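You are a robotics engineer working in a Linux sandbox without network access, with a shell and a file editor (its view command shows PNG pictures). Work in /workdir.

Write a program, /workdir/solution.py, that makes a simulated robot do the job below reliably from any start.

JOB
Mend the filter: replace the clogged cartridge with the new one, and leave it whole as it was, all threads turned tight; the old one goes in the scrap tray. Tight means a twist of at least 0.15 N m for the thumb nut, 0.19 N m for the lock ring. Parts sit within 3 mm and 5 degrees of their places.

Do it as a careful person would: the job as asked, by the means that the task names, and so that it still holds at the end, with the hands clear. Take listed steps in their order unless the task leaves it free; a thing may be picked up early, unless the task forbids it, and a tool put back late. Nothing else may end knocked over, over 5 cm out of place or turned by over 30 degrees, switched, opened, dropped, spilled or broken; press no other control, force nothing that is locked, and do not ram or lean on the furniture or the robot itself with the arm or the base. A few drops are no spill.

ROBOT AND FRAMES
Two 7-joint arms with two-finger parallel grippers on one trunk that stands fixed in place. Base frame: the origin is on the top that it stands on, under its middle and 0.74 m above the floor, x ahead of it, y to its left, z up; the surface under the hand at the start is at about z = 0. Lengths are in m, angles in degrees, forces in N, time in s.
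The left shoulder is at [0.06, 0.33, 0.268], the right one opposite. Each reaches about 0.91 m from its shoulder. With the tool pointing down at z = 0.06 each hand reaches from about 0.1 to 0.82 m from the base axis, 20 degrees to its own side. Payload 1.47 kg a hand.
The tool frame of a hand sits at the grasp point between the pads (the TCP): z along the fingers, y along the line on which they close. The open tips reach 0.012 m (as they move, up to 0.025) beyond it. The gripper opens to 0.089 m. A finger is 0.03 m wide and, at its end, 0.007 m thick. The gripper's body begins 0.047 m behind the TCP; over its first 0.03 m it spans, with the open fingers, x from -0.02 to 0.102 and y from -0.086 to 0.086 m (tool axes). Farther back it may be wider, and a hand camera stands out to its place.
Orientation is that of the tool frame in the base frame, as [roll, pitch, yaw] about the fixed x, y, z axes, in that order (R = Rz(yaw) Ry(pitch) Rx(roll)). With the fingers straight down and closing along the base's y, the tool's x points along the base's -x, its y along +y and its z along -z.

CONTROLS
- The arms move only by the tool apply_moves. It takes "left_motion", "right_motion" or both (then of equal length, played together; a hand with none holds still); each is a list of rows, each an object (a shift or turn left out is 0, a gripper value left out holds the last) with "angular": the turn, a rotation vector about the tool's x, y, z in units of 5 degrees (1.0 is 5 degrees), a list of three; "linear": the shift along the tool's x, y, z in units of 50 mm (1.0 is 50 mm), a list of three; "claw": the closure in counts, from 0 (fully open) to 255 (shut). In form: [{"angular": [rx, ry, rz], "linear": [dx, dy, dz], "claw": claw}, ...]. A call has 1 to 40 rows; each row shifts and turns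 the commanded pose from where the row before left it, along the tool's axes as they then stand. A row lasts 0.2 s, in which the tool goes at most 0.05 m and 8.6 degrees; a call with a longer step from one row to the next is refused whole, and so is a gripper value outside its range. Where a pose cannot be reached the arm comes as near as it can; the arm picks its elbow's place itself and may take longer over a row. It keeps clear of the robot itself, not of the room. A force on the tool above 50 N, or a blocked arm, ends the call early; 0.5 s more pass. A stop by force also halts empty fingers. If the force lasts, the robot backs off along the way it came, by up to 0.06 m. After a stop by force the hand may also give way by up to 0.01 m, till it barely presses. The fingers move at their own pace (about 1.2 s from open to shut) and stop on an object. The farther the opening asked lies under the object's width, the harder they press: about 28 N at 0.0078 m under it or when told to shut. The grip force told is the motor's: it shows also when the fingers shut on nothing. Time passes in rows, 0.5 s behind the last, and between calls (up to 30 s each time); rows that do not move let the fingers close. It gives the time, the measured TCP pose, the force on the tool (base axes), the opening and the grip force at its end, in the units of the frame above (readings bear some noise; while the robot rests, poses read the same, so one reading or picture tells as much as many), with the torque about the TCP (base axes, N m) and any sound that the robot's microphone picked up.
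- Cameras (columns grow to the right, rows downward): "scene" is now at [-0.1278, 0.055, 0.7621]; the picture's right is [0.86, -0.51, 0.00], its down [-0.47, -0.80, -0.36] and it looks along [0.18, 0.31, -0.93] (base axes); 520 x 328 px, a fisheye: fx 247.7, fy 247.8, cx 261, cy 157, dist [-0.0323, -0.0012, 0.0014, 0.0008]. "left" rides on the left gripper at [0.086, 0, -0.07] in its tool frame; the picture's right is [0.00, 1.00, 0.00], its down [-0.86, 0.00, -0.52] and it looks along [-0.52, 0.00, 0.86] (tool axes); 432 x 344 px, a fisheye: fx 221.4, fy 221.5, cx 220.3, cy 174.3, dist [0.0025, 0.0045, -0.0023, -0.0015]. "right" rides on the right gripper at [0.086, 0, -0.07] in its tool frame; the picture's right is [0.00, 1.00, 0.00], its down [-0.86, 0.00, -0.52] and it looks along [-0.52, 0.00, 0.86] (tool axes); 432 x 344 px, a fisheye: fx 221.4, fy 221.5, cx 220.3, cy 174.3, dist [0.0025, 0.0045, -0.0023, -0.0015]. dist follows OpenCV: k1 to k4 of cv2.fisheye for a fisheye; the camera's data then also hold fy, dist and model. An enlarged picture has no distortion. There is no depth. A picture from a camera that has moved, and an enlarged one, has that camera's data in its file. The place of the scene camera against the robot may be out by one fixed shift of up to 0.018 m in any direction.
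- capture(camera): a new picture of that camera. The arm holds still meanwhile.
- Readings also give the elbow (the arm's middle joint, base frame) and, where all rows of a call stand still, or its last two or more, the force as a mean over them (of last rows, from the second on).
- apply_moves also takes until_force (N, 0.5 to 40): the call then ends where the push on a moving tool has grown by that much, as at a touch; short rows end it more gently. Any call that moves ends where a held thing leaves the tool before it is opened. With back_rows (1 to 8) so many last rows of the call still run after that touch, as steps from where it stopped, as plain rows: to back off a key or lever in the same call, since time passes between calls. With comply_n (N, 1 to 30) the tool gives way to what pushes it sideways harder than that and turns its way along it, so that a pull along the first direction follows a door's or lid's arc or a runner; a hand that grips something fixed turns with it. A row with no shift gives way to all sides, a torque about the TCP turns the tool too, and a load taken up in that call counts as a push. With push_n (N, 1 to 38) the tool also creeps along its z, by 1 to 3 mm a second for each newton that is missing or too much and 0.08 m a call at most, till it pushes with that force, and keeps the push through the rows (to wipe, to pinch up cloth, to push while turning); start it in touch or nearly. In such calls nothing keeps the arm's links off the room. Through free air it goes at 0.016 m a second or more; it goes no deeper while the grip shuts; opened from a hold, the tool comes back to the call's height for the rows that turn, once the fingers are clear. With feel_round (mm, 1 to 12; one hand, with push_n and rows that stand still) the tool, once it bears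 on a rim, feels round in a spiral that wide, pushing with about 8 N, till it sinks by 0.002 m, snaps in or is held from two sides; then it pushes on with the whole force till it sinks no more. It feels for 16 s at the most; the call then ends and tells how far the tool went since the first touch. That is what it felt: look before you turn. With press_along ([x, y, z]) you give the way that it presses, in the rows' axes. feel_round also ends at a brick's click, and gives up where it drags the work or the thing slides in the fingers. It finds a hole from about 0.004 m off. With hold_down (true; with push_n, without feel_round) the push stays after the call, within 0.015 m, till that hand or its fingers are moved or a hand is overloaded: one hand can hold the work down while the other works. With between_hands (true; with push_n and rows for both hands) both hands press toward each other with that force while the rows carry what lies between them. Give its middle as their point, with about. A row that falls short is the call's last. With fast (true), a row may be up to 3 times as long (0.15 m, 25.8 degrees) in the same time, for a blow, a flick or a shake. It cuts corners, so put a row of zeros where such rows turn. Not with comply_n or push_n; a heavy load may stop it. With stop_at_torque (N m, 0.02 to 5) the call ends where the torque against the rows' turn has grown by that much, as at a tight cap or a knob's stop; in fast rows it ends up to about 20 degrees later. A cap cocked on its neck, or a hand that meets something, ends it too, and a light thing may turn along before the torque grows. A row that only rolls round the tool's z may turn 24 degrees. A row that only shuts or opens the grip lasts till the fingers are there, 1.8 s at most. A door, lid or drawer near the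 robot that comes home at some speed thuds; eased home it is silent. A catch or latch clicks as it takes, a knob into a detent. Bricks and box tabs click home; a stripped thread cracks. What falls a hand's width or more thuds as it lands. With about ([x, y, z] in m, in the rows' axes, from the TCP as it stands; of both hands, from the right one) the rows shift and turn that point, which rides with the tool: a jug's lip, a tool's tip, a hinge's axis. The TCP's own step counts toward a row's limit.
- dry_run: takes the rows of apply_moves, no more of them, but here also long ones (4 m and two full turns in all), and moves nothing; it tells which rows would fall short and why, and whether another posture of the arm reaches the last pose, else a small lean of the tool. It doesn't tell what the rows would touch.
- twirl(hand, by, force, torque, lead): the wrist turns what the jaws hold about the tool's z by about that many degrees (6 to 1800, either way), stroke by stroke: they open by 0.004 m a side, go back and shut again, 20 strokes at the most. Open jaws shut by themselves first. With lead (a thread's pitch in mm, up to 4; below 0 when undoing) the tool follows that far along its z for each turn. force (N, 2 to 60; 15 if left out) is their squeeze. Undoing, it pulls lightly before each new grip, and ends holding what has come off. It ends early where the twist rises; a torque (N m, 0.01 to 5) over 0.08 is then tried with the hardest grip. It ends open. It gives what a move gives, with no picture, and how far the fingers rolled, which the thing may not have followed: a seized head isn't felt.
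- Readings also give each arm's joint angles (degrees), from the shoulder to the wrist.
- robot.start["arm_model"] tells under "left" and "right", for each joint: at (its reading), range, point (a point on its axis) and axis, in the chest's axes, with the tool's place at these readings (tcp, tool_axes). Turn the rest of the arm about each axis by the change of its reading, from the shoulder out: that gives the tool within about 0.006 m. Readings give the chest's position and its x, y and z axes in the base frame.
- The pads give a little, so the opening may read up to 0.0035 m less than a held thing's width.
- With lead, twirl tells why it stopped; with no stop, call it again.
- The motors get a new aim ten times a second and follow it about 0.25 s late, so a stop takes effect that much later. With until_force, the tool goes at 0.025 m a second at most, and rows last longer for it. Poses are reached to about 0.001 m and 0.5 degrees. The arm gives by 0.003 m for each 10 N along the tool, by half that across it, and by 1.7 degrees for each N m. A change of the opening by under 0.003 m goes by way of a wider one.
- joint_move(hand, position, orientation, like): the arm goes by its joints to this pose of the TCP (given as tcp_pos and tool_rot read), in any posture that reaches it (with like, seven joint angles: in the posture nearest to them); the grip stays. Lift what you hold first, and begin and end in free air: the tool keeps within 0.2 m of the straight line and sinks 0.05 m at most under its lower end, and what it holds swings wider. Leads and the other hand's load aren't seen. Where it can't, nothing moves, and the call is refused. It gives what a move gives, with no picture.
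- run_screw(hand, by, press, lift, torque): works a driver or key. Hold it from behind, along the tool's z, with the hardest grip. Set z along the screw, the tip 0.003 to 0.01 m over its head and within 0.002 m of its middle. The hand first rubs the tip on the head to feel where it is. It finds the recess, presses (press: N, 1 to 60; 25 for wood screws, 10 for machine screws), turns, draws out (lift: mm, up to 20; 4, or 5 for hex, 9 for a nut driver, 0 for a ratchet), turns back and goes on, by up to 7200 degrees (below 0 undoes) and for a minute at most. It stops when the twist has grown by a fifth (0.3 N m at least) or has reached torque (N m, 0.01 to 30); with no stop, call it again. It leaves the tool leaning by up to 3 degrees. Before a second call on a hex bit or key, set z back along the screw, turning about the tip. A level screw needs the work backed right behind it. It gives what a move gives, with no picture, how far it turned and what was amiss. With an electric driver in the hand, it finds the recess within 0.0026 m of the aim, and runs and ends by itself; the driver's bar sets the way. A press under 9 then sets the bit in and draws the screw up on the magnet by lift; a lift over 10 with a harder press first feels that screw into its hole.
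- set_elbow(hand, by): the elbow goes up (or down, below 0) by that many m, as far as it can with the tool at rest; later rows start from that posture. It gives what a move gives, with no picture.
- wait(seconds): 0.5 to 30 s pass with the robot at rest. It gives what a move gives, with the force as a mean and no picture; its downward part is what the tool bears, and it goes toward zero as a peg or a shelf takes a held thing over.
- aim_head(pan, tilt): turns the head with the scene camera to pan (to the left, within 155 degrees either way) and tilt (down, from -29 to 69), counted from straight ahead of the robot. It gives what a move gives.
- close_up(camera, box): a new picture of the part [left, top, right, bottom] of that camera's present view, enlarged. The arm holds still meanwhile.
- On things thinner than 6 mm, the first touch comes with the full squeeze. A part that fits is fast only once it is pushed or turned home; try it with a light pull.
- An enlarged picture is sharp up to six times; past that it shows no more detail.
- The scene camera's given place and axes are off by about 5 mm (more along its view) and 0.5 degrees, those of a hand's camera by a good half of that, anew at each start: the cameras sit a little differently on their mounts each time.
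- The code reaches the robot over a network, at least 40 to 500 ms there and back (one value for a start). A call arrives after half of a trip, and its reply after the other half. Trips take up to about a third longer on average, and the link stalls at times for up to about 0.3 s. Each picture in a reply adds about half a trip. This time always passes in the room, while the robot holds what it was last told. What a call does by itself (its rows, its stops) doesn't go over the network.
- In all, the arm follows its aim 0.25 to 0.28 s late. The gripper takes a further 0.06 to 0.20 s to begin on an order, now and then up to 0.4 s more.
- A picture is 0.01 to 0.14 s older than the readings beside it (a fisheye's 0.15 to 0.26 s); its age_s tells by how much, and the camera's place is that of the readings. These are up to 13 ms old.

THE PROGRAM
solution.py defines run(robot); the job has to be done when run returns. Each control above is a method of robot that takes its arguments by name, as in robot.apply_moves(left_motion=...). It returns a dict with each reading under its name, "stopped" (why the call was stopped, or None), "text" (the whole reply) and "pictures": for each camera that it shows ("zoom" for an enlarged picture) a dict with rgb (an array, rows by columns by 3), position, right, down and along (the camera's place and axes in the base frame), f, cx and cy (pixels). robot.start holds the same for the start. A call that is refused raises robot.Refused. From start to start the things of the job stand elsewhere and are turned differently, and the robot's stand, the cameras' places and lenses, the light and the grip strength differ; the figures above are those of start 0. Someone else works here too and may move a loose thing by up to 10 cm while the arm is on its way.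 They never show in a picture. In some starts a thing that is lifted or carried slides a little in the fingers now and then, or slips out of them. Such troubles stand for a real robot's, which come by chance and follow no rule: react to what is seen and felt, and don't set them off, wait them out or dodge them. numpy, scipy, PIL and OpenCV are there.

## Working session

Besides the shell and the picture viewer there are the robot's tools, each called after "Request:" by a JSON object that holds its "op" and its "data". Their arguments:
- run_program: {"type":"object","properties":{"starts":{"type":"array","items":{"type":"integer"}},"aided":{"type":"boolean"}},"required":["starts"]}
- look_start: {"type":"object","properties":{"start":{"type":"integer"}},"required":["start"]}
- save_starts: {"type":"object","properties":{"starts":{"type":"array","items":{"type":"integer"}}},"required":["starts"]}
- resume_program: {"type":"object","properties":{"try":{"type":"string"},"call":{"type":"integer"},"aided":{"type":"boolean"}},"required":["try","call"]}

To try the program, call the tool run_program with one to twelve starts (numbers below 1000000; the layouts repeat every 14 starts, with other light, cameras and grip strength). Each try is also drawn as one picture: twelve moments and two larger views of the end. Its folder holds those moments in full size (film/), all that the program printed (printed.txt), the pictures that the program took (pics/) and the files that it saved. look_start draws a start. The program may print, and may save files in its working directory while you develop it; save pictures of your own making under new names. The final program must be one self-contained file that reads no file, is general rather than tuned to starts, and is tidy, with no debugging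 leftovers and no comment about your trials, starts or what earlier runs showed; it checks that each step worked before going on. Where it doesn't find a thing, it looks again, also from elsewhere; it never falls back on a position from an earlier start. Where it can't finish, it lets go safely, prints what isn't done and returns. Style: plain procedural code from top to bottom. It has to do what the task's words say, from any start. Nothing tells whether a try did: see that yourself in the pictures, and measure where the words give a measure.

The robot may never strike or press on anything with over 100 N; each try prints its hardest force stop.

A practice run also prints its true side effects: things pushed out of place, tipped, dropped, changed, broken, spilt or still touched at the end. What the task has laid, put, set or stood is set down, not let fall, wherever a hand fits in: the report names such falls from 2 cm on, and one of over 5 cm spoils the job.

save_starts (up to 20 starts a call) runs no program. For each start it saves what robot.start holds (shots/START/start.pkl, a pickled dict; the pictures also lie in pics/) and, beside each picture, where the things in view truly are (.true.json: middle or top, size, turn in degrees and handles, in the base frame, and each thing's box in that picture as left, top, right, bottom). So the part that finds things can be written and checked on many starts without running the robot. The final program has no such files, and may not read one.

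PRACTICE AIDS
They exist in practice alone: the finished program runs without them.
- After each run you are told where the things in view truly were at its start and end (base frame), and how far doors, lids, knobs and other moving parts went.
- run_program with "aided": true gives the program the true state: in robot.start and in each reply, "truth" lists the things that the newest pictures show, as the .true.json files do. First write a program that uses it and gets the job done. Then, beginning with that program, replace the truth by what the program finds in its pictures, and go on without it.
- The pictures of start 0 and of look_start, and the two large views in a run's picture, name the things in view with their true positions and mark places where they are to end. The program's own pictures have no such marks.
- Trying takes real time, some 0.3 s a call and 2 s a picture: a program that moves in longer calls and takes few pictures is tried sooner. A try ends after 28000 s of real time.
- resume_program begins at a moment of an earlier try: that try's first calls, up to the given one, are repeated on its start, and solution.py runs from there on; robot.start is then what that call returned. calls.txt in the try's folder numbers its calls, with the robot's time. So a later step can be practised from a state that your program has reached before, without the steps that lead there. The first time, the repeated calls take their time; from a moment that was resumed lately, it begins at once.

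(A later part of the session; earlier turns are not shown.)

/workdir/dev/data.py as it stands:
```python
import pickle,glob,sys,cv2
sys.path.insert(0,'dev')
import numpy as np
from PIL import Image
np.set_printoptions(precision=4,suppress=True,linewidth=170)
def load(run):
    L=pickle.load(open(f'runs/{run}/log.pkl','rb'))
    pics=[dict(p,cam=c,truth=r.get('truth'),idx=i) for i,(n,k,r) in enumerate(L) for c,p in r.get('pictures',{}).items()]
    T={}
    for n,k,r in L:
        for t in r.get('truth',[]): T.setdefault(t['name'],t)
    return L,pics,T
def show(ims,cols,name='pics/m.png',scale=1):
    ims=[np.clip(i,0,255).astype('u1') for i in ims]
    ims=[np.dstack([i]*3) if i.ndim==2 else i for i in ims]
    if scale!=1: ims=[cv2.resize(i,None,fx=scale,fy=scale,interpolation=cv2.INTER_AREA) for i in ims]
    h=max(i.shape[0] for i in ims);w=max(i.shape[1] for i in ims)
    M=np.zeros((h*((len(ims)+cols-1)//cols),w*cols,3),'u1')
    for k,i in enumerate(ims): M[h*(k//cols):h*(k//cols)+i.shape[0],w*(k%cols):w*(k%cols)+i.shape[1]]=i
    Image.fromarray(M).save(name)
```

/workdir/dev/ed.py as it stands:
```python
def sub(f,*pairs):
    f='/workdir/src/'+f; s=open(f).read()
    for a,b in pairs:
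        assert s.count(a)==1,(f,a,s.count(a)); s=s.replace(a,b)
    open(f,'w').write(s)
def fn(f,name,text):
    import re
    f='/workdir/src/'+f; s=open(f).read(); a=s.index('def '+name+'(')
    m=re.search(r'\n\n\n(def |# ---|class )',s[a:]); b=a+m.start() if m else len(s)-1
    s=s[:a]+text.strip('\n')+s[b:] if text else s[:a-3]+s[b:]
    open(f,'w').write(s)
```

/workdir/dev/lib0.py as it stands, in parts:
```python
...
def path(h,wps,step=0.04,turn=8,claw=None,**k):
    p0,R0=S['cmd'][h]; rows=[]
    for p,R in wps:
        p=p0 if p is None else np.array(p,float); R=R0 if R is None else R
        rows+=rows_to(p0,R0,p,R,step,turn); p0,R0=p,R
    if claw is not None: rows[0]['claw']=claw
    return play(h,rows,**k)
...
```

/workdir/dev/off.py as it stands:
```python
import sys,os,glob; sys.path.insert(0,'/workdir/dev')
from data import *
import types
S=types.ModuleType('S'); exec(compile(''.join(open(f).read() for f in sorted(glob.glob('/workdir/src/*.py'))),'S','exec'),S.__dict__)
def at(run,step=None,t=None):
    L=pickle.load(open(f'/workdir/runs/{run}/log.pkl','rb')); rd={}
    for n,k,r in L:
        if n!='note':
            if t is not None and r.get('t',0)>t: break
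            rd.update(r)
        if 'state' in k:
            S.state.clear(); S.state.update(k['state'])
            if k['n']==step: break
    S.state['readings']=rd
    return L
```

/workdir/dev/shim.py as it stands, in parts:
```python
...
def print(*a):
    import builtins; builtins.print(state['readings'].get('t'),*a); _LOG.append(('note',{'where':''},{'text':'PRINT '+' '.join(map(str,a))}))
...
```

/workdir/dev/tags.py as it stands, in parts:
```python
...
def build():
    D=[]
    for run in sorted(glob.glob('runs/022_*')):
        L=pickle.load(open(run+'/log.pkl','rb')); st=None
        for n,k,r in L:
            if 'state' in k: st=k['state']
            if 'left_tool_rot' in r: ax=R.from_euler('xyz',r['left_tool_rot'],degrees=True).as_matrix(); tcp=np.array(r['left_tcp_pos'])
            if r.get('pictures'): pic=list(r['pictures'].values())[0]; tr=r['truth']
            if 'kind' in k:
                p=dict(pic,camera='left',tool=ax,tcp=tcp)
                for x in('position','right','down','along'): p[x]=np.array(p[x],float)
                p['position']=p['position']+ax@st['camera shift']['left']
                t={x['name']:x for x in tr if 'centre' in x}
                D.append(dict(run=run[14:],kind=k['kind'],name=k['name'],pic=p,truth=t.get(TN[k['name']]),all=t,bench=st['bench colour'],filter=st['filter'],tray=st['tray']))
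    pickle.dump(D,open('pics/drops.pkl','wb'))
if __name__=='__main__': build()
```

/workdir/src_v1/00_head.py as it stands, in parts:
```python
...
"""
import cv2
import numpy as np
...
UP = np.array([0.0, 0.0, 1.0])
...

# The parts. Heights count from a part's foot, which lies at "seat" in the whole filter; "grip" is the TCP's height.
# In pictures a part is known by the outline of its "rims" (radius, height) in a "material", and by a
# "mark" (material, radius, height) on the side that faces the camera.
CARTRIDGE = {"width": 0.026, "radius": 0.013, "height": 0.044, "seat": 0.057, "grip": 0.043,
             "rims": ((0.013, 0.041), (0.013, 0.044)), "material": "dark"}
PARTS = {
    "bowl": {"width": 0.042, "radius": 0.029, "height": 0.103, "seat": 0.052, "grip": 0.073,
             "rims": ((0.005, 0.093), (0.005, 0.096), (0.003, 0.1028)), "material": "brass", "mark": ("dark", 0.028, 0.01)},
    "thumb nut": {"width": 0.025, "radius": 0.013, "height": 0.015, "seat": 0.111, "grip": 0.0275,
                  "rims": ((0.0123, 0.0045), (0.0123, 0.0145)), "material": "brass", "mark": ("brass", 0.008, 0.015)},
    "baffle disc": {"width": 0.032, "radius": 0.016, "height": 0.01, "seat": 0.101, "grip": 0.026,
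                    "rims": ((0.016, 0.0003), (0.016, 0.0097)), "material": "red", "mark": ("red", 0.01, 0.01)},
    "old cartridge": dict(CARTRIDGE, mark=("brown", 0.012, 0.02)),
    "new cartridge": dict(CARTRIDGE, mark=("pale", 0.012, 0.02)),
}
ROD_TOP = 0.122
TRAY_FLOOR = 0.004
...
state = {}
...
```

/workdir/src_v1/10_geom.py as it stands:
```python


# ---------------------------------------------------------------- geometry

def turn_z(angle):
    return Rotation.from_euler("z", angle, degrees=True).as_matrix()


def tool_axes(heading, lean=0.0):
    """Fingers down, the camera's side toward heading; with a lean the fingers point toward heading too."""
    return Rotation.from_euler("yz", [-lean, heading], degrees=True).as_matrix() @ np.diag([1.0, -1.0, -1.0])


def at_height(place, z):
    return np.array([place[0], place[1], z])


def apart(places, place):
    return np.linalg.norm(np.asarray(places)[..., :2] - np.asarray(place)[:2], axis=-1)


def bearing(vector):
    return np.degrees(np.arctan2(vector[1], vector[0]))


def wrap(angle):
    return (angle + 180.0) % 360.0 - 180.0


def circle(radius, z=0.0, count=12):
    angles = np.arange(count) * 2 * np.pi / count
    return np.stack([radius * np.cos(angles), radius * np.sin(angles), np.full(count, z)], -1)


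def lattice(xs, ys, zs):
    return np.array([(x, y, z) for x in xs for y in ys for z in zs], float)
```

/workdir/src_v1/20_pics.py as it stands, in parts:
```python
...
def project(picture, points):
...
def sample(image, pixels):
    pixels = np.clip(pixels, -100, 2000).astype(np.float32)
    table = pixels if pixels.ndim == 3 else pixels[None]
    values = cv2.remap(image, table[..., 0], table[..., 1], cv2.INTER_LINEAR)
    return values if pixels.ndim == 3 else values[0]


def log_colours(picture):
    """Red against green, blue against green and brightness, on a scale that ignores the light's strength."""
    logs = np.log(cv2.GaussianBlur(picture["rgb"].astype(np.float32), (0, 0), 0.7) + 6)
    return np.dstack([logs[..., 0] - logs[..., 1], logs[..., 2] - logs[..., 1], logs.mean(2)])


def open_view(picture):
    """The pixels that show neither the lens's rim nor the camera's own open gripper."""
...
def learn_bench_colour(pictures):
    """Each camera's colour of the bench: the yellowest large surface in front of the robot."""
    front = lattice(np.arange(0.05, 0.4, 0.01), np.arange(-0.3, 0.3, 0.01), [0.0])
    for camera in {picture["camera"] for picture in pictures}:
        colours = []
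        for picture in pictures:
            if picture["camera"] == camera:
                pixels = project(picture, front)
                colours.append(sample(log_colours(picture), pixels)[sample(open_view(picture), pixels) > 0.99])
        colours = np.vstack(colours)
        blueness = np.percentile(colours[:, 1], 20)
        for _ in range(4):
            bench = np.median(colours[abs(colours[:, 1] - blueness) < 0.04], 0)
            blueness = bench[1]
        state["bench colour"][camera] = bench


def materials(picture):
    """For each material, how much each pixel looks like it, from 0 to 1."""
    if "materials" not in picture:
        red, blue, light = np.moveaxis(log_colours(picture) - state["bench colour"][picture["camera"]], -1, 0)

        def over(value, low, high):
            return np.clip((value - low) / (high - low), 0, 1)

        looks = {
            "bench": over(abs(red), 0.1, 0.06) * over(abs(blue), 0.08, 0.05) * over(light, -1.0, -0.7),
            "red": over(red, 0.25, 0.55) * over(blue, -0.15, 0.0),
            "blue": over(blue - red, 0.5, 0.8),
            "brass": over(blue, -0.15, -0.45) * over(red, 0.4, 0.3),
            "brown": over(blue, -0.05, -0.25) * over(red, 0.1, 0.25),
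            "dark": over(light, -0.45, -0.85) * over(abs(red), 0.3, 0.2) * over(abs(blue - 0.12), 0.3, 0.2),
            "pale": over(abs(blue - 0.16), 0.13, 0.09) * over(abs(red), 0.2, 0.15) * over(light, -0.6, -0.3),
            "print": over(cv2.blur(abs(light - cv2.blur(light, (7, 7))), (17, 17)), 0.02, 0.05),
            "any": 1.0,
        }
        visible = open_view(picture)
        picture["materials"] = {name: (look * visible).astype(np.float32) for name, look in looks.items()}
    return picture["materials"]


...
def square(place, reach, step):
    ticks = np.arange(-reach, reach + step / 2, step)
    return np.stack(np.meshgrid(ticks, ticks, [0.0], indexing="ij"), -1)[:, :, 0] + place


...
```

View /workdir/pics/m.png

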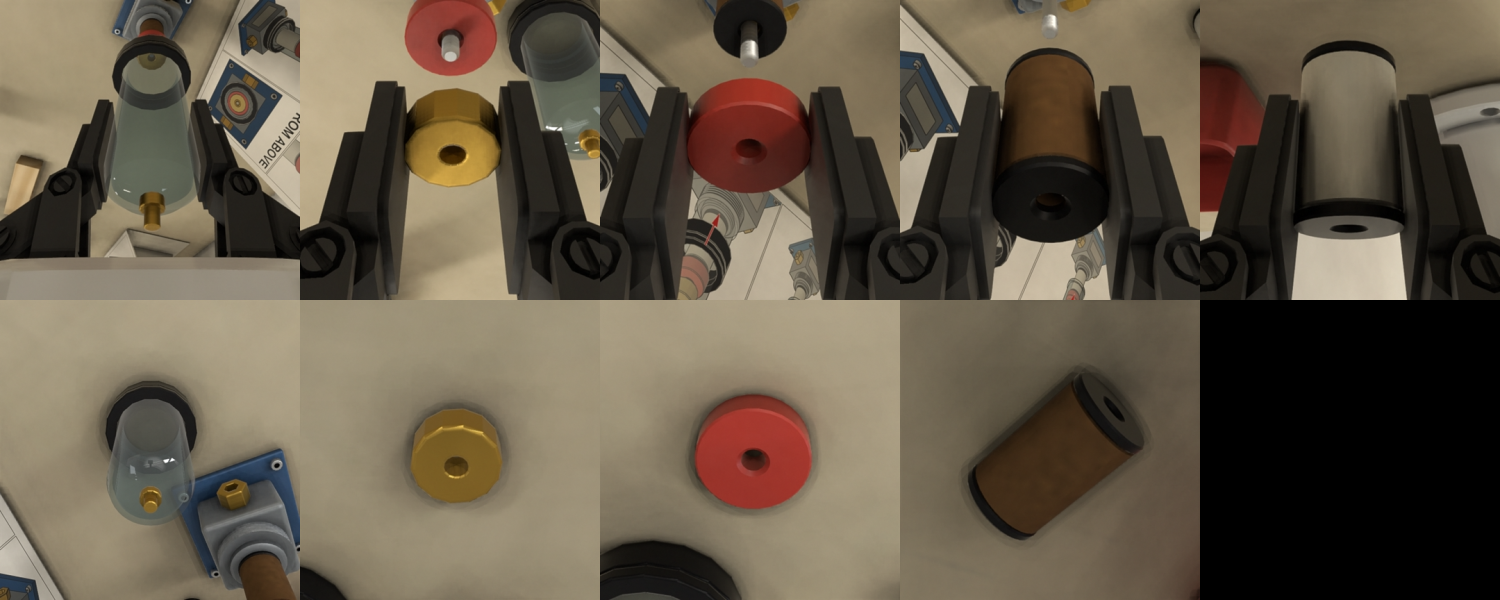

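```bash
cd /workdir && python - <<'E'
import sys; sys.path.insert(0,'/workdir/dev')
from ed import *
s=open('src/00_head.py').read()
a=s.index('# The parts.'); b=s.index('ROD_TOP')
s=s[:a]+'''# The parts. Heights count from a part's foot, which lies at "seat" in the whole filter; "grip" is the TCP's height.
# A "shape" is made of cylinders (radius, from, to), the first of which shows the "material".
# A part can come to rest with any of its "tilts"; one that is "even" is the same either way up.
CARTRIDGE = {"width": 0.026, "radius": 0.013, "height": 0.044, "seat": 0.057, "grip": 0.04, "tilts": (0, 90), "even": True,
             "shape": ((0.0126, 0.003, 0.041), (0.013, 0, 0.003), (0.013, 0.041, 0.044), (0.0044, 0, 0.044))}
PARTS = {
    "bowl": {"width": 0.042, "radius": 0.029, "height": 0.103, "seat": 0.052, "grip": 0.073, "tilts": (0, 96), "even": False,
             "shape": ((0.021, 0.004, 0.075), (0.0235, 0, 0.004), (0.005, 0.09, 0.096), (0.003, 0.096, 0.103)), "material": "glass"},
    "thumb nut": {"width": 0.025, "radius": 0.013, "height": 0.015, "seat": 0.111, "grip": 0.0275, "tilts": (0, 90, 180), "even": False,
                  "shape": ((0.0123, 0.0045, 0.0147), (0.0065, 0, 0.0045), (0.0035, 0, 0.015)), "material": "brass"},
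    "baffle disc": {"width": 0.032, "radius": 0.016, "height": 0.01, "seat": 0.101, "grip": 0.026, "tilts": (0, 90), "even": True,
                    "shape": ((0.016, 0, 0.01), (0.004, 0, 0.01)), "material": "red"},
    "old cartridge": dict(CARTRIDGE, material="brown"),
    "new cartridge": dict(CARTRIDGE, material="pale"),
}
'''+s[b:]
open('src/00_head.py','w').write(s)
sub('20_pics.py',('''            "print": over''','''            "glass": over(blue - red, 0.08, 0.16) * over(blue - red, 0.8, 0.65),
            "print": over'''))
sub('10_geom.py',('def circle(','''def unit(vectors):
    return vectors / (np.linalg.norm(vectors, axis=-1, keepdims=True) + 1e-12)


def circle('''))
fn('20_pics.py','match','''
@cache
def edge_model(name):
    """Points on a part's edges around its middle (x faces the camera), the edges' directions,
    and for every third degree between the part's axis and the camera, which of the points show."""
    shape, points, directions = PARTS[name]["shape"], [], []
    for radius, low, high in shape:
        rims = np.vstack([circle(radius, z, count=int(200 * radius ** 0.5)) for z in (low, high)])
        sides = lattice([0], [-radius, radius], np.arange(low + 0.001, high, 0.003))
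        sides[:, 1] *= 1 + 40 * radius ** 2
        points += [rims, sides]
        directions += [unit(np.cross(UP, rims)), np.tile(UP, (len(sides), 1))]
    points = np.vstack(points)
    angles = np.radians(np.arange(0, 181, 3))
    middle = PARTS[name]["height"] / 2 * UP
    cameras = middle + 0.15 * np.stack([np.sin(angles), 0 * angles, np.cos(angles)], -1)
    rays = points + unit(cameras[:, None] - points) * np.geomspace(0.001, 0.06, 10)[:, None, None, None]
    hidden = np.any([(apart(rays, [0, 0]) < radius - 0.0002) & (rays[..., 2] > low) & (rays[..., 2] < high)
                     for radius, low, high in shape], (0, 1))
    return points - middle, np.vstack(directions), ~hidden


def edge_field(picture, blur):
    """For each pixel, the direction across the edge there (as a doubled angle) times its strength from 0 to 1."""
    colours = cv2.GaussianBlur(log_colours(picture), (0, 0), blur) * np.float32([1, 1, 0.7]) * blur
    slope = cv2.Sobel(colours, -1, 1, 0) + 1j * cv2.Sobel(colours, -1, 0, 1)
    strength = np.linalg.norm(slope, axis=2) + 1e-6
    field = (slope ** 2).sum(2) / strength / (strength + 0.25) * open_view(picture)
    return np.dstack([field.real, field.imag]).astype(np.float32)


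def facing(picture, poses):
    """For poses (middle, axis) of a part: its axes with x toward the camera, and the camera's angle from its axis."""
    sight = unit(picture["position"] - poses[:, :3])
    across = unit(np.cross(poses[:, 3:], sight))
    angle = np.degrees(np.arccos(np.clip((sight * poses[:, 3:]).sum(1), -1, 1)))
    return np.stack([np.cross(across, poses[:, 3:]), across, poses[:, 3:]], 1), angle


def colour_match(picture, name, poses):
    part = PARTS[name]
    radius, low, high = part["shape"][0]
    patch = lattice([0.5 * radius], np.array([-0.6, 0.6]) * radius, np.linspace(low, high, 5)[1:-1] - part["height"] / 2)
    return sample(materials(picture)[part["material"]], project(picture, poses[:, None, :3] + patch @ facing(picture, poses)[0])).mean(1)


def edge_match(picture, field, name, poses):
    points, directions, shown = edge_model(name)
    axes, angle = facing(picture, poses)
    pixels = project(picture, poses[:, None, :3] + points @ axes)
    along = unit(project(picture, poses[:, None, :3] + (points + 0.0002 * directions) @ axes) - pixels) @ [1, 1j]
    agreement = -(sample(field, pixels) @ [1, -1j] * along ** 2).real
    return np.average(agreement, 1, shown[np.rint(angle / 3).astype(int)])


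def fit(picture, name, poses, step, ways):
    """The (score, middle, axis) that explains the picture best, refined from a grid of poses along two ways."""
    poses = poses[sample(materials(picture)["any"], project(picture, poses[:, :3]).reshape(-1, 1, 2))[:, 0] > 0] if 0 else poses
    scale = picture["f"] / np.median(np.linalg.norm(poses[:, :3] - picture["position"], axis=1))
    while True:
        field = edge_field(picture, max(0.7, 0.6 * step * scale, 0.0003 * scale))
        scores = np.concatenate([edge_match(picture, field, name, some) * (0.4 + 0.6 * colour_match(picture, name, some))
                                 for some in np.array_split(poses, len(poses) // 1000 + 1)])
        poses = poses[np.argsort(-scores)[:20]]
        if step * scale < 0.7:
            return scores.max(), poses[0, :3], poses[0, 3:]
        step /= 2
        swing = np.degrees(step / max(0.013, PARTS[name]["height"] / 2))
        turns = Rotation.from_rotvec(np.outer([0, -swing, swing], np.cross(*ways)), degrees=True).as_matrix()
        poses = np.unique(np.vstack([np.c_[poses[:, :3] + shift[:2] @ ways, poses[:, 3:] @ turn]
                                     for shift in lattice([-step, 0, step], [-step, 0, step], [0]) for turn in turns]).round(7), axis=0)


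def middle_height(name, axis):
    """How high the middle of a resting part is above its support."""
    return (PARTS[name]["width"] * np.hypot(*axis[:2]) + PARTS[name]["height"] * abs(axis[2])) / 2


def fit_resting(picture, name, feet, step, tilts):
    """The best (score, foot, axis) of a part that rests at one of the places with one of the tilts."""
    found = []
    for tilt in tilts:
        axes = [Rotation.from_euler("yz", [tilt, yaw], degrees=True).apply(UP) for yaw in range(0, 360 if tilt % 180 else 1, 15)]
        lift = middle_height(name, axes[0]) * UP
        poses = np.vstack([np.c_[feet + lift, np.tile(axis, (len(feet), 1))] for axis in axes])
        poses = poses[np.argsort(-colour_match(picture, name, poses))[:8000]]
        score, middle, axis = fit(picture, name, poses, step, np.eye(3)[:2])
        found.append((score, middle - lift, axis))
    return max(found, key=lambda each: each[0])
''')
sub('20_pics.py',('''    poses = poses[sample(materials(picture)["any"], project(picture, poses[:, :3]).reshape(-1, 1, 2))[:, 0] > 0] if 0 else poses\n''',''))
sub('00_head.py',('import cv2','from functools import cache\n\nimport cv2'))
E
cat > dev/t_fit.py <<'E'
import sys,time; sys.path.insert(0,'/workdir/dev')
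from off import *
D=pickle.load(open('pics/drops.pkl','rb')); ims=[]; rng=np.random.default_rng(0)
def draw(p,name,mid,ax):
    im=p['rgb'].copy(); P,T,V=S.edge_model(name); A,a=S.facing(p,np.r_[mid,ax][None])
    for u,v in S.project(p,mid+P@A[0])[V[int(round(a[0]/3))]]: cv2.circle(im,(int(round(u)),int(round(v))),1,(0,255,0),-1)
    return im
if __name__=='__main__':
  for name in S.PARTS:
    o=[]; t0=time.time()
    for d in D:
        t=d['truth']
        if d['kind']!=sys.argv[1] or d['name']!=name or not t: continue
        S.state['bench colour']=d['bench']; p=dict(d['pic']); c=np.array(t['centre'])
        feet=S.square(S.at_height(c[:2]+rng.uniform(-.004,.004,2),0),.012,.002).reshape(-1,3)
        F=[S.fit_resting(p,name,feet,.002,[tl]) for tl in S.PARTS[name]['tilts']]
        k=int(np.argmin([abs(tl-t['tilt']) for tl in S.PARTS[name]['tilts']])); f=F[k]
        o.append(f"{d['run']}/{t['tilt']}:{f[0]*100:.0f}>{max(g[0] for g in F if g is not f)*100:.0f} e{S.apart(f[1],c)*1000:.1f}")
        if d['run'] in sys.argv[2:]: ims.append(draw(p,name,f[1]+S.middle_height(name,f[2])*S.UP,f[2])[56:-56,56:-56])
    print(name,f'{(time.time()-t0)/len(o):.1f}s',' | '.join(o))
  if ims: show(ims,5)
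E
python dev/t_fit.py near 16 20
```

```text
bowl 0.4s 14/0:37>17 e1.2 | 15/0:33>16 e0.9 | 16/98:25>9 e0.8 | 17/0:31>17 e4.6 | 19/97:15>8 e1.6 | 20/95:26>10 e11.9 | 22/0:35>20 e0.4 | 23/0:30>18 e1.2 | 24/0:33>17 e1.7
thumb nut 0.5s 14/0:77>40 e1.0 | 16/90:57>21 e0.7 | 17/0:71>39 e1.0 | 19/0:75>41 e0.8 | 20/180:70>63 e0.8 | 22/0:70>39 e0.5 | 23/0:76>43 e0.8 | 24/90:62>17 e1.2 | 27/180:69>61 e0.9
baffle disc 0.3s 14/0:71>36 e1.3 | 15/0:70>34 e1.1 | 16/0:71>35 e0.6 | 17/0:71>36 e0.1 | 19/0:70>37 e0.6 | 20/180:36>69 e5.2 | 22/0:75>35 e0.8 | 23/0:68>34 e0.1 | 24/0:75>35 e0.7 | 27/0:70>35 e0.4
old cartridge 0.4s 14/0:69>16 e0.9 | 15/180:15>70 e2.1 | 16/90:65>11 e1.0 | 17/90:69>12 e1.4 | 19/90:70>18 e0.3 | 20/0:71>16 e0.4 | 22/0:73>13 e1.1 | 24/90:61>17 e1.1 | 27/180:14>65 e4.5
new cartridge 0.4s 20/90:58>21 e1.3 | 22/90:67>17 e1.0 | 27/90:65>13 e0.3
```

View /workdir/pics/m.png

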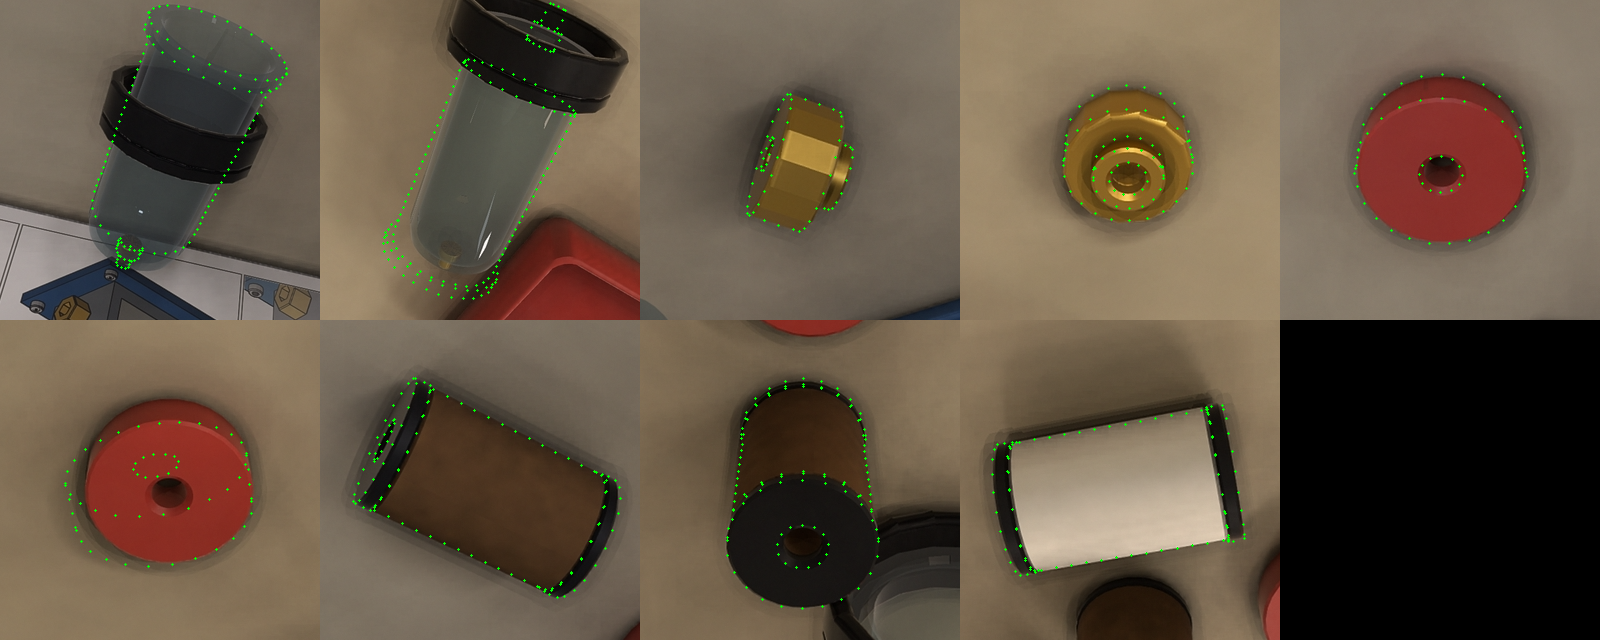

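```bash
cd /workdir && wc -l src/*.py | tail -1 && grep -n "^def " src/20_pics.py | tail -14 && python - <<'E'
import sys; sys.path.insert(0,'/workdir/dev')
from off import *
D=pickle.load(open('pics/drops.pkl','rb')); ims=[]
# side-on rectified views of lying bowls and nuts: plane through the axis
for d in D:
    t=d['truth']
    if d['kind']=='near' and t and (d['name'],d['run']) in (('bowl','16'),('bowl','19'),('thumb nut','24'),('new cartridge','27')):
        S.state['bench colour']=d['bench']; p=dict(d['pic']); c=np.array(t['centre']); n=d['name']
        f=S.fit_resting(p,n,S.square(S.at_height(c,0),.004,.002).reshape(-1,3),.002,[S.PARTS[n]['tilts'][1]])
        mid=f[1]+S.middle_height(n,f[2])*S.UP; A,a=S.facing(p,np.r_[mid,f[2]][None]); A=A[0]; H=S.PARTS[n]['height']
        R=max(.016,.6*H); g=np.linspace(-R,R,380); P=mid+g[None,:,None]*A[2]+g[:,None,None]*A[1]
        im=S.sample(p['rgb'],S.project(p,P)).copy(); im=np.clip(im*1.5,0,255).astype('u1')
        st=.01 if n=='bowl' else .005
        for z in np.arange(0,H+.001,st): x=int((z-H/2+R)/2/R*380); im[:12,x]=(0,255,0); im[185:195,x]=(0,255,0)
        for y in np.arange(-.03,.031,st):
            x=int((y+R)/2/R*380)
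            if 0<=x<380: im[x,-12:]=(0,255,0)
        print(n,a); ims.append(im)
show(ims,4)
E
```

```text
 1259 total
134:def cartridge_score(pictures, cells=GRID):
141:def spot_leaflets(pictures):
165:def square(place, reach, step):
171:def edge_model(name):
191:def edge_field(picture, blur):
200:def facing(picture, poses):
208:def colour_match(picture, name, poses):
215:def edge_match(picture, field, name, poses):
224:def fit(picture, name, poses, step, ways):
241:def middle_height(name, axis):
246:def fit_resting(picture, name, feet, step, tilts):
259:def measure(view, name, guess, reach=0.006):
268:def spot_screws(picture):
281:def fit_screws(pictures):
bowl [121.3824]
bowl [117.6434]
thumb nut [84.9371]
new cartridge [89.9353]
```

View /workdir/pics/m.png

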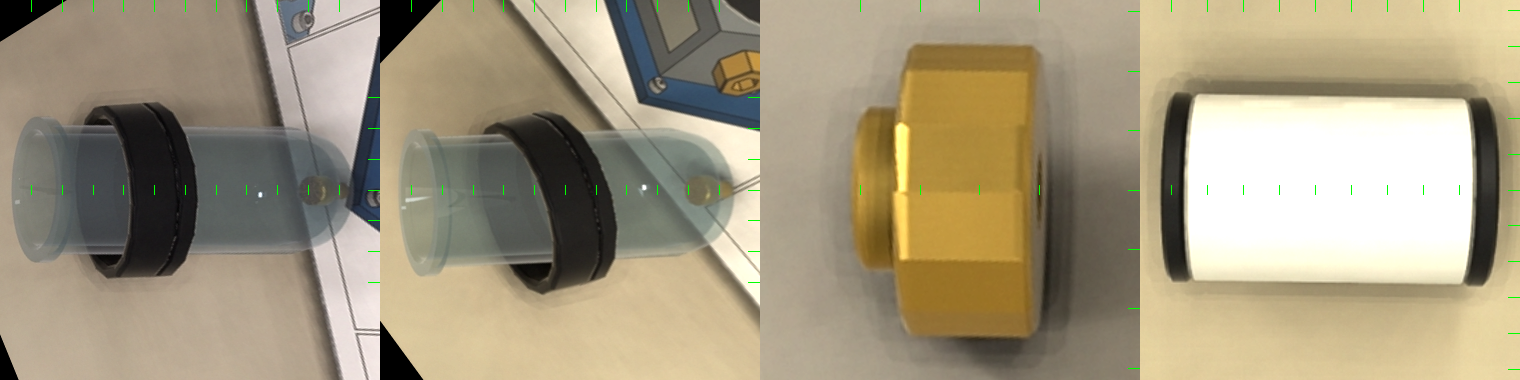

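```bash
cd /workdir && python - <<'E'
import sys; sys.path.insert(0,'/workdir/dev')
from ed import *
s=open('src/00_head.py').read()
a=s.index('# The parts.'); b=s.index('ROD_TOP')
s=s[:a]+'''# The parts. Heights count from a part's foot, which lies at "seat" in the whole filter; "grip" is the TCP's height.
# A part can come to rest with any of its "tilts"; one that is "even" is the same either way up.
# In pictures it is known by its "shape", cylinders (radius, from, to), and its "marks" (material, radius, from, to).
CARTRIDGE = {"width": 0.026, "radius": 0.013, "height": 0.044, "seat": 0.057, "grip": 0.04, "tilts": (0, 90), "even": True,
             "shape": ((0.0126, 0.003, 0.041), (0.013, 0, 0.003), (0.013, 0.041, 0.044), (0.0044, 0, 0.044))}
PARTS = {
    "bowl": {"width": 0.042, "radius": 0.029, "height": 0.103, "seat": 0.052, "grip": 0.073, "tilts": (0, 96), "even": False,
             "shape": ((0.021, 0.004, 0.076), (0.0235, 0, 0.004), (0.005, 0.09, 0.096), (0.003, 0.096, 0.103)), "dome": 0.076,
             "marks": (("glass", 0.012, 0.06, 0.065), ("dark", 0.025, 0.003, 0.045), ("brass", 0.001, 0.093, 0.098))},
    "thumb nut": {"width": 0.025, "radius": 0.013, "height": 0.015, "seat": 0.111, "grip": 0.0275, "tilts": (0, 90, 180), "even": False,
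                  "shape": ((0.0123, 0.0044, 0.0147), (0.0068, 0, 0.0044), (0.0035, 0, 0.015)),
                  "marks": (("brass", 0.008, 0.009, 0.01),)},
    "baffle disc": {"width": 0.032, "radius": 0.016, "height": 0.01, "seat": 0.101, "grip": 0.026, "tilts": (0, 90), "even": True,
                    "shape": ((0.016, 0, 0.01), (0.004, 0, 0.01)), "marks": (("red", 0.011, 0.005, 0.005),)},
    "old cartridge": dict(CARTRIDGE, marks=(("brown", 0.007, 0.012, 0.032),)),
    "new cartridge": dict(CARTRIDGE, marks=(("pale", 0.007, 0.012, 0.032),)),
}
'''+s[b:]
open('src/00_head.py','w').write(s)
fn('20_pics.py','edge_model','''
def edge_model(name, angle):
    """The edge points that a part shows at an angle to its axis (from its middle, x facing the camera), and their directions."""
    part, points, directions = PARTS[name], [], []
    view = Rotation.from_euler("y", angle, degrees=True).as_matrix()
    for radius, low, high in part["shape"]:
        for z in (low, high):
            axes = view if z == part.get("dome") else np.eye(3)
            rim = circle(radius, count=int(300 * radius ** 0.5)) @ axes.T
            rim = rim[rim[:, 2] >= 0]
            points.append(rim + z * UP)
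            directions.append(np.cross(axes[:, 2], rim) / radius)
        points.append(lattice([radius ** 2 / 0.2], [-radius, radius], np.arange(low + 0.001, high, 0.002)))
        directions.append(0 * points[-1] + UP)
    points, middle = np.vstack(points), part["height"] / 2 * UP
    rays = points + unit(middle + 0.15 * view[:, 2] - points) * np.geomspace(0.001, 0.06, 10)[:, None, None]
    hidden = np.any([(apart(rays, [0, 0]) < radius - 0.0002) & (rays[..., 2] > low) & (rays[..., 2] < high)
                     for radius, low, high in part["shape"]], (0, 1))
    return points[~hidden] - middle, np.vstack(directions)[~hidden]
''')
fn('20_pics.py','colour_match','''
def colour_match(picture, name, poses):
    axes, shares = facing(picture, poses)[0], []
    for material, radius, low, high in PARTS[name]["marks"]:
        pairs = lattice([0], [-radius, radius], np.arange(low, high + 0.001, 0.005) - PARTS[name]["height"] / 2)
        looks = sample(materials(picture)[material], project(picture, poses[:, None, :3] + pairs @ axes))
        shares.append(looks.reshape(len(poses), 2, -1).mean(1).max(1))
    return np.mean(shares, 0)
''')
fn('20_pics.py','edge_match','''
def edge_match(picture, field, name, poses):
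    """How well the edges of a part in each of the poses lie on those of the picture; more edges count for more."""
    axes, angles = facing(picture, poses)
    angles, scores = np.rint(angles / 4) * 4, np.zeros(len(poses))
    for angle in np.unique(angles):
        (points, directions), some = edge_model(name, angle), angles == angle
        pixels, ahead = (project(picture, poses[some, None, :3] + (points + step * directions) @ axes[some]) for step in (0, 0.0002))
        agreement = -(sample(field, pixels) @ [1, -1j] * (unit(ahead - pixels) @ [1, 1j]) ** 2).real
        scores[some] = agreement.sum(1) / np.sqrt(len(points) * len(edge_model(name, 40)[0]))
    return scores
''')
sub('20_pics.py',('''        scores = np.concatenate([edge_match(picture, field, name, some) * (0.4 + 0.6 * colour_match(picture, name, some))
                                 for some in np.array_split(poses, len(poses) // 1000 + 1)])
''','''        scores = edge_match(picture, field, name, poses) * (0.4 + 0.6 * colour_match(picture, name, poses))
'''))
E
sed -i 's/k=int(np.argmin(\[abs(tl-t\[.tilt.\]) for/k=int(np.argmin([abs(tl-t["tilt"]%(180 if S.PARTS[name]["even"] else 999)) for/' dev/t_fit.py
sed -i 's/if d\[.run.\] in sys.argv\[2:\]:/if d["run"] in sys.argv[2:] or name in sys.argv[2:]:/' dev/t_fit.py
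python dev/t_fit.py far | cut -c1-900;  python dev/t_fit.py near bowl
```

```text
bowl 0.3s 14/0:33>9 e0.2 | 14/0:31>10 e0.2 | 14/0:30>10 e0.6 | 15/0:28>13 e1.1 | 15/0:32>12 e0.7 | 15/0:29>13 e1.4 | 16/98:27>4 e1.1 | 16/98:24>5 e1.0 | 16/98:23>5 e0.4 | 17/0:28>12 e0.9 | 17/0:32>11 e0.6 | 17/0:30>11 e0.4 | 19/97:17>5 e1.4 | 19/97:10>5 e4.2 | 19/97:14>6 e0.7 | 20/95:16>5 e4.0 | 20/95:18>4 e5.0 | 20/95:14>4 e4.1 | 22/0:30>16 e0.9 | 22/0:31>10 e1.0 | 22/0:35>12 e1.4 | 23/0:32>10 e1.0 | 23/0:31>9 e0.6 | 23/0:33>11 e1.4 | 24/0:28>10 e0.2 | 24/0:29>12 e0.4 | 24/0:33>10 e0.9 | 27/96:22>5 e2.6 | 27/96:23>5 e0.6 | 27/96:23>6 e2.1
thumb nut 0.5s 14/0:73>56 e1.5 | 14/0:73>54 e0.9 | 14/0:70>55 e0.6 | 15/180:87>68 e1.0 | 15/180:86>69 e1.4 | 15/180:85>70 e1.8 | 16/90:68>31 e1.5 | 16/90:67>22 e2.0 | 16/90:68>31 e1.8 | 17/0:71>53 e2.0 | 17/0:73>55 e1.3 | 17/0:71>54 e0.8 | 19/0:69>53 e1.1 | 19/0:73>55 e1.1 | 19/0:72>55 e0.6 | 20/180:87>70 e1.6 | 20/180:87>69 e1.9 | 20/180:87>68 e0.3 | 22/0:72>55 e0.7 | 22/0:74>58 e1.6 | 22/0:72>53 e1.1 | 23/0:73>54 e1.3 | 23/0:75>58 e0.3 | 23/0:70>57 e0.9 | 24/90:64>28 e1.5 | 24/90:70>25 e1.6 | 24/90:68>32 e0.3 | 27/180:88>71 e1.2 | 27/180:83>70 e1.4 | 27/180:86>70 e2.5
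baffle disc 0.3s 14/0:71>31 e0.7 | 14/0:74>30 e1.0 | 14/0:69>28 e0.1 | 15/0:72>28 e1.2 | 15/0:73>29 e1.6 | 15/0:71>30 e2.0 | 16/0:71>30 e2.2 | 16/0:73>28 e2.7 | 16/0:69>31 e1.3 | 17/0:71>29 e1.2 | 17/0:72>30 e1.8 | 17/0:69>30 e1.1 | 19/0:72>29 e0.6 | 19/0:72>31 e0.7 | 19/0:70>29 e0.9 | 20/180:73>30 e1.6 | 20/180:73>28 e1.2 | 20/180:71>30 e0.8 | 22/0:73>28 e0.8 | 22/0:72>35 e1.6 | 22/0:63>36 e1.2 | 23/0:73>28 e1.2 | 23/0:74>28 e0.6 | 23/0:70>32 e1.0 | 24/0:73>29 e1.8 | 24/0:73>29 e1.7 | 24/0:71>30 e0.2 | 27/0:72>29 e1.2 | 27/0:74>29 e1.1 | 27/0:70>29 e2.2
old cartridge 0.3s 14/0:72>22 e0.8 | 14/0:23>13 e1.3 | 14/0:64>22 e1.7 | 15/180:75>24 e1.6 | 15/180:31>23 e2.9 | 15/180:24>12 e1.7 | 16/90:73>22 e2.3 | 16/90:58>16 e1.5 | 16/90:58>17 e0.9 | 17/90:68>21 e1.8 | 17/90:63>19 e0.2 | 17/90:55>23 e1.6 | 19/90:68>18 e1.1 | 19/90:59>17 e1.4 | 19/90:69>16 e0.8 | 20/0:75>22 e1.1 | 20/0:74>24 e0.7 | 20/0:15>8 e1.3 | 22/0:26>18 e1.1 | 22/0:27>20 e1.9 | 22/0:25>15 e1.1 | 23/90:52>14 e2.4 | 23/90:56>24 e0.7 | 23/90:24>18 e1.7 | 24/90:69>26 e1.6 | 24/90:60>19 e1.4 | 24/90:55>16 e0.2 | 27/180:72>24 e2.6 | 27/180:23>14 e2.0 | 27/180:73>25 e2.9
new cartridge 0.3s 15/90:63>16 e1.5 | 15/90:40>18 e2.5 | 15/90:62>24 e1.4 | 16/180:66>20 e1.6 | 16/180:16>9 e2.0 | 16/180:72>20 e1.6 | 17/90:74>16 e1.4 | 17/90:68>19 e1.0 | 17/90:62>18 e1.2 | 19/180:62>27 e0.7 | 19/180:60>24 e1.1 | 19/180:20>11 e1.1 | 20/90:66>19 e1.4 | 20/90:72>19 e1.3 | 20/90:66>16 e1.0 | 22/90:66>21 e1.2 | 22/90:62>19 e1.7 | 22/90:59>19 e1.2 | 23/90:64>20 e2.4 | 23/90:71>21 e1.5 | 23/90:74>17 e1.4 | 24/90:67>24 e0.4 | 24/90:69>19 e1.3 | 24/90:27>7 e3.0 | 27/90:67>22 e1.3 | 27/90:68>19 e1.6 | 27/90:71>16 e1.7Traceback (most recent call last):
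  File "/workdir/dev/t_fit.py", line 19, in <module>
    if d["run"] in sys.argv[2:] or name in sys.argv[2:]: ims.append(draw(p,name,f[1]+S.middle_height(name,f[2])*S.UP,f[2])[56:-56,56:-56])
                                                                    ~~~~^^^^^^^^^^^^^^^^^^^^^^^^^^^^^^^^^^^^^^^^^^^^^^^^^^
  File "/workdir/dev/t_fit.py", line 5, in draw
    im=p['rgb'].copy(); P,T,V=S.edge_model(name); A,a=S.facing(p,np.r_[mid,ax][None])
                              ~~~~~~~~~~~~^^^^^^
TypeError: edge_model() missing 1 required positional argument: 'angle'
```

View /workdir/pics/m.png

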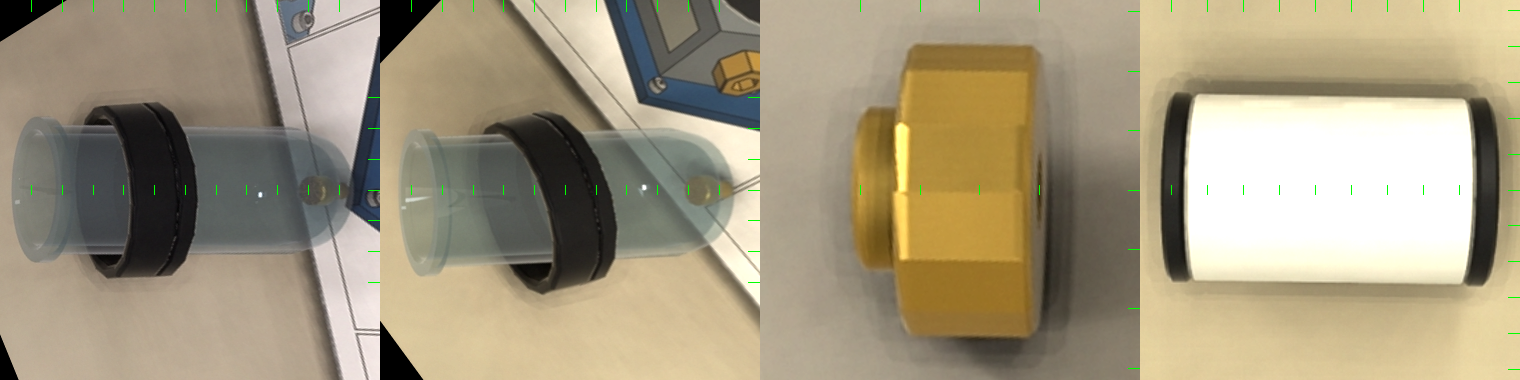

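```bash
cd /workdir && python - <<'E'
import sys; sys.path.insert(0,'/workdir/dev')
from ed import *
sub('20_pics.py',('''agreement.sum(1) / np.sqrt(len(points) * len(edge_model(name, 40)[0]))
    return scores''','''agreement.mean(1) * np.sqrt(max(1, len(points) / len(edge_model(name, 40)[0])))
    return scores / PARTS[name].get("contrast", 1)'''))
sub('00_head.py',('''(0.003, 0.096, 0.103)), "dome": 0.076,
''','''(0.003, 0.096, 0.103)),
             "dome": 0.076, "contrast": 0.45,
'''))
s=open('dev/t_fit.py').read()
s=s.replace("P,T,V=S.edge_model(name); A,a=S.facing(p,np.r_[mid,ax][None])","A,a=S.facing(p,np.r_[mid,ax][None]); P,T=S.edge_model(name,round(a[0]))").replace("[V[int(round(a[0]/3))]]","")
open('dev/t_fit.py','w').write(s)
E
cat > dev/t_wide.py <<'E'
from t_fit import *
for name in S.PARTS:
    o=[]; t0=time.time()
    for d in D:
        t=d['truth']
        if d['kind']!='wide' or d['name']!=name or not t: continue
        S.state['bench colour']=d['bench']; p=dict(d['pic']); c=np.array(t['centre'])
        feet=S.square(S.at_height(p['tcp'],0),.3,.003).reshape(-1,3)
        m=S.ndimage.maximum_filter(S.materials(p)[S.PARTS[name]['marks'][0][0]],5)*(S.ndimage.maximum_filter(S.materials(p)['dark'],31) if name not in('thumb nut','baffle disc') else 1)
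        feet=feet[S.sample(m,S.project(p,(feet+.015*S.UP).reshape(201,201,3))).ravel()>.3]
        near=S.apart(feet,c)<.03
        a=S.fit_resting(p,name,feet[near],.003,S.PARTS[name]['tilts']) if near.any() else (0,c)
        b=S.fit_resting(p,name,feet[~near],.003,S.PARTS[name]['tilts']) if (~near).any() else (0,c)
        o.append(f"{a[0]*100:.0f}>{b[0]*100:.0f}e{S.apart(a[1],c)*1000:.0f}")
    print(name,f'{(time.time()-t0)/len(o):.1f}s',' '.join(x+' |'*(i%3==2) for i,x in enumerate(o)))
E
cat > dev/t_hand.py <<'E'
from t_fit import *
for name in S.PARTS:
    o=[]
    for d in D:
        t=d['truth']
        if d['kind']!='hand' or d['name']!=name or not t: continue
        S.state['bench colour']=d['bench']; p=dict(d['pic']); c=np.array(t['centre']); A=p['tool']
        h=(c-p['tcp'])@A
        mids=p['tcp']+(h*[1,0,1]+S.lattice(np.arange(-.011,.012,.002),[0],np.arange(-.015,.015,.002)))@A.T
        sc,m,ax=S.fit(p,name,np.c_[mids,0*mids+S.UP],.002,A.T[[0,2]])
        e=(m-c)@A*1000; o.append(f"{sc*100:.0f} x{e[0]:.1f} z{e[2]:.1f} t{np.degrees(np.cross(S.UP,ax)@A[:,1]):.0f}")
        if d['run'] in('15','20'): ims.append(draw(p,name,m,ax)[36:-76,66:-66])
    print(name,' | '.join(o))
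show(ims,5)
E
python dev/t_fit.py near | cut -c1-330; python dev/t_hand.py; python dev/t_wide.py
```

```text
bowl 0.3s 14/0:85>31 e1.2 | 15/0:80>30 e0.9 | 16/98:51>16 e1.0 | 17/0:73>28 e2.6 | 19/97:35>12 e2.0 | 20/95:33>11 e11.8 | 22/0:76>31 e0.4 | 23/0:76>31 e2.3 | 24/0:81>30 e1.7
thumb nut 0.4s 14/0:75>49 e1.0 | 16/90:65>28 e0.8 | 17/0:70>48 e1.0 | 19/0:75>49 e0.8 | 20/180:87>61 e0.7 | 22/0:72>48 e0.5 | 23/0:78>53 e0.9 | 24/90:69>17 e1.1 | 27/180:85>62 e1.2
baffle disc 0.3s 14/0:73>35 e1.4 | 15/0:70>32 e1.1 | 16/0:71>34 e0.6 | 17/0:71>35 e0.6 | 19/0:71>36 e0.5 | 20/180:68>35 e0.8 | 22/0:75>34 e0.7 | 23/0:70>33 e0.1 | 24/0:75>34 e0.7 | 27/0:72>34 e0.5
old cartridge 0.3s 14/0:71>21 e0.5 | 15/180:72>18 e1.1 | 16/90:67>17 e1.0 | 17/90:70>16 e1.4 | 19/90:72>17 e0.2 | 20/0:70>20 e0.5 | 22/0:76>23 e1.1 | 24/90:62>18 e2.0 | 27/180:71>22 e1.3
new cartridge 0.3s 20/90:61>20 e1.2 | 22/90:68>18 e1.0 | 27/90:64>13 e0.3
bowl 87 x1.0 z0.8 t2 | 86 x-6.2 z4.0 t1 | 92 x-5.5 z4.0 t0 | 91 x1.8 z1.8 t2 | 93 x-5.8 z3.3 t-1 | 73 x-2.3 z1.0 t-2 | 89 x0.8 z1.5 t1 | 89 x-5.8 z4.3 t0 | 77 x-8.8 z5.7 t2 | 76 x-4.0 z1.0 t-2
thumb nut 67 x-5.0 z5.5 t2 | 79 x-0.9 z2.0 t4 | 80 x-3.1 z3.0 t2 | 72 x0.4 z0.2 t7 | 77 x-2.4 z2.5 t3 | 79 x-2.1 z2.9 t3 | 57 x-4.1 z4.2 t3 | 73 x-3.9 z4.9 t2 | 76 x-1.4 z1.3 t5 | 75 x-4.1 z3.4 t3
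baffle disc 69 x-3.8 z5.3 t0 | 65 x-3.2 z4.2 t-2 | 61 x-4.4 z4.9 t-3 | 63 x-3.0 z3.1 t1 | 67 x-2.5 z3.4 t1 | 64 x-4.4 z5.1 t-2 | 65 x-3.9 z4.2 t1 | 62 x-2.4 z3.4 t0 | 62 x-2.9 z3.6 t1 | 62 x-2.3 z3.1 t2
old cartridge 72 x-0.8 z0.9 t1 | 69 x-1.4 z1.3 t0 | 70 x-0.4 z0.9 t0 | 71 x-1.1 z1.7 t0 | 72 x-0.4 z1.1 t1 | 70 x-0.8 z0.9 t0 | 59 x-0.4 z1.5 t0 | 67 x-2.0 z1.6 t1 | 74 x-0.5 z1.0 t0 | 64 x-1.5 z2.0 t1
new cartridge 27 x-0.9 z1.4 t0 | 49 x-2.1 z1.4 t1 | 58 x-1.1 z2.4 t1 | 57 x-0.0 z1.1 t1 | 62 x-2.1 z2.8 t1 | 61 x0.5 z0.1 t3 | 60 x-2.0 z2.5 t1 | 57 x-0.4 z1.6 t1 | 42 x-1.3 z1.1 t-0Traceback (most recent call last):
  File "/workdir/dev/t_wide.py", line 13, in <module>
    b=S.fit_resting(p,name,feet[~near],.003,S.PARTS[name]['tilts']) if (~near).any() else (0,c)
      ~~~~~~~~~~~~~^^^^^^^^^^^^^^^^^^^^^^^^^^^^^^^^^^^^^^^^^^^^^^^^
  File "S", line 367, in fit_resting
  File "S", line 322, in colour_match
  File "S", line 131, in sample
cv2.error: OpenCV(4.12.0) /io/opencv/modules/imgproc/src/imgwarp.cpp:1713: error: (-215:Assertion failed) dst.cols < SHRT_MAX && dst.rows < SHRT_MAX && src.cols < SHRT_MAX && src.rows < SHRT_MAX in function 'remap'
```

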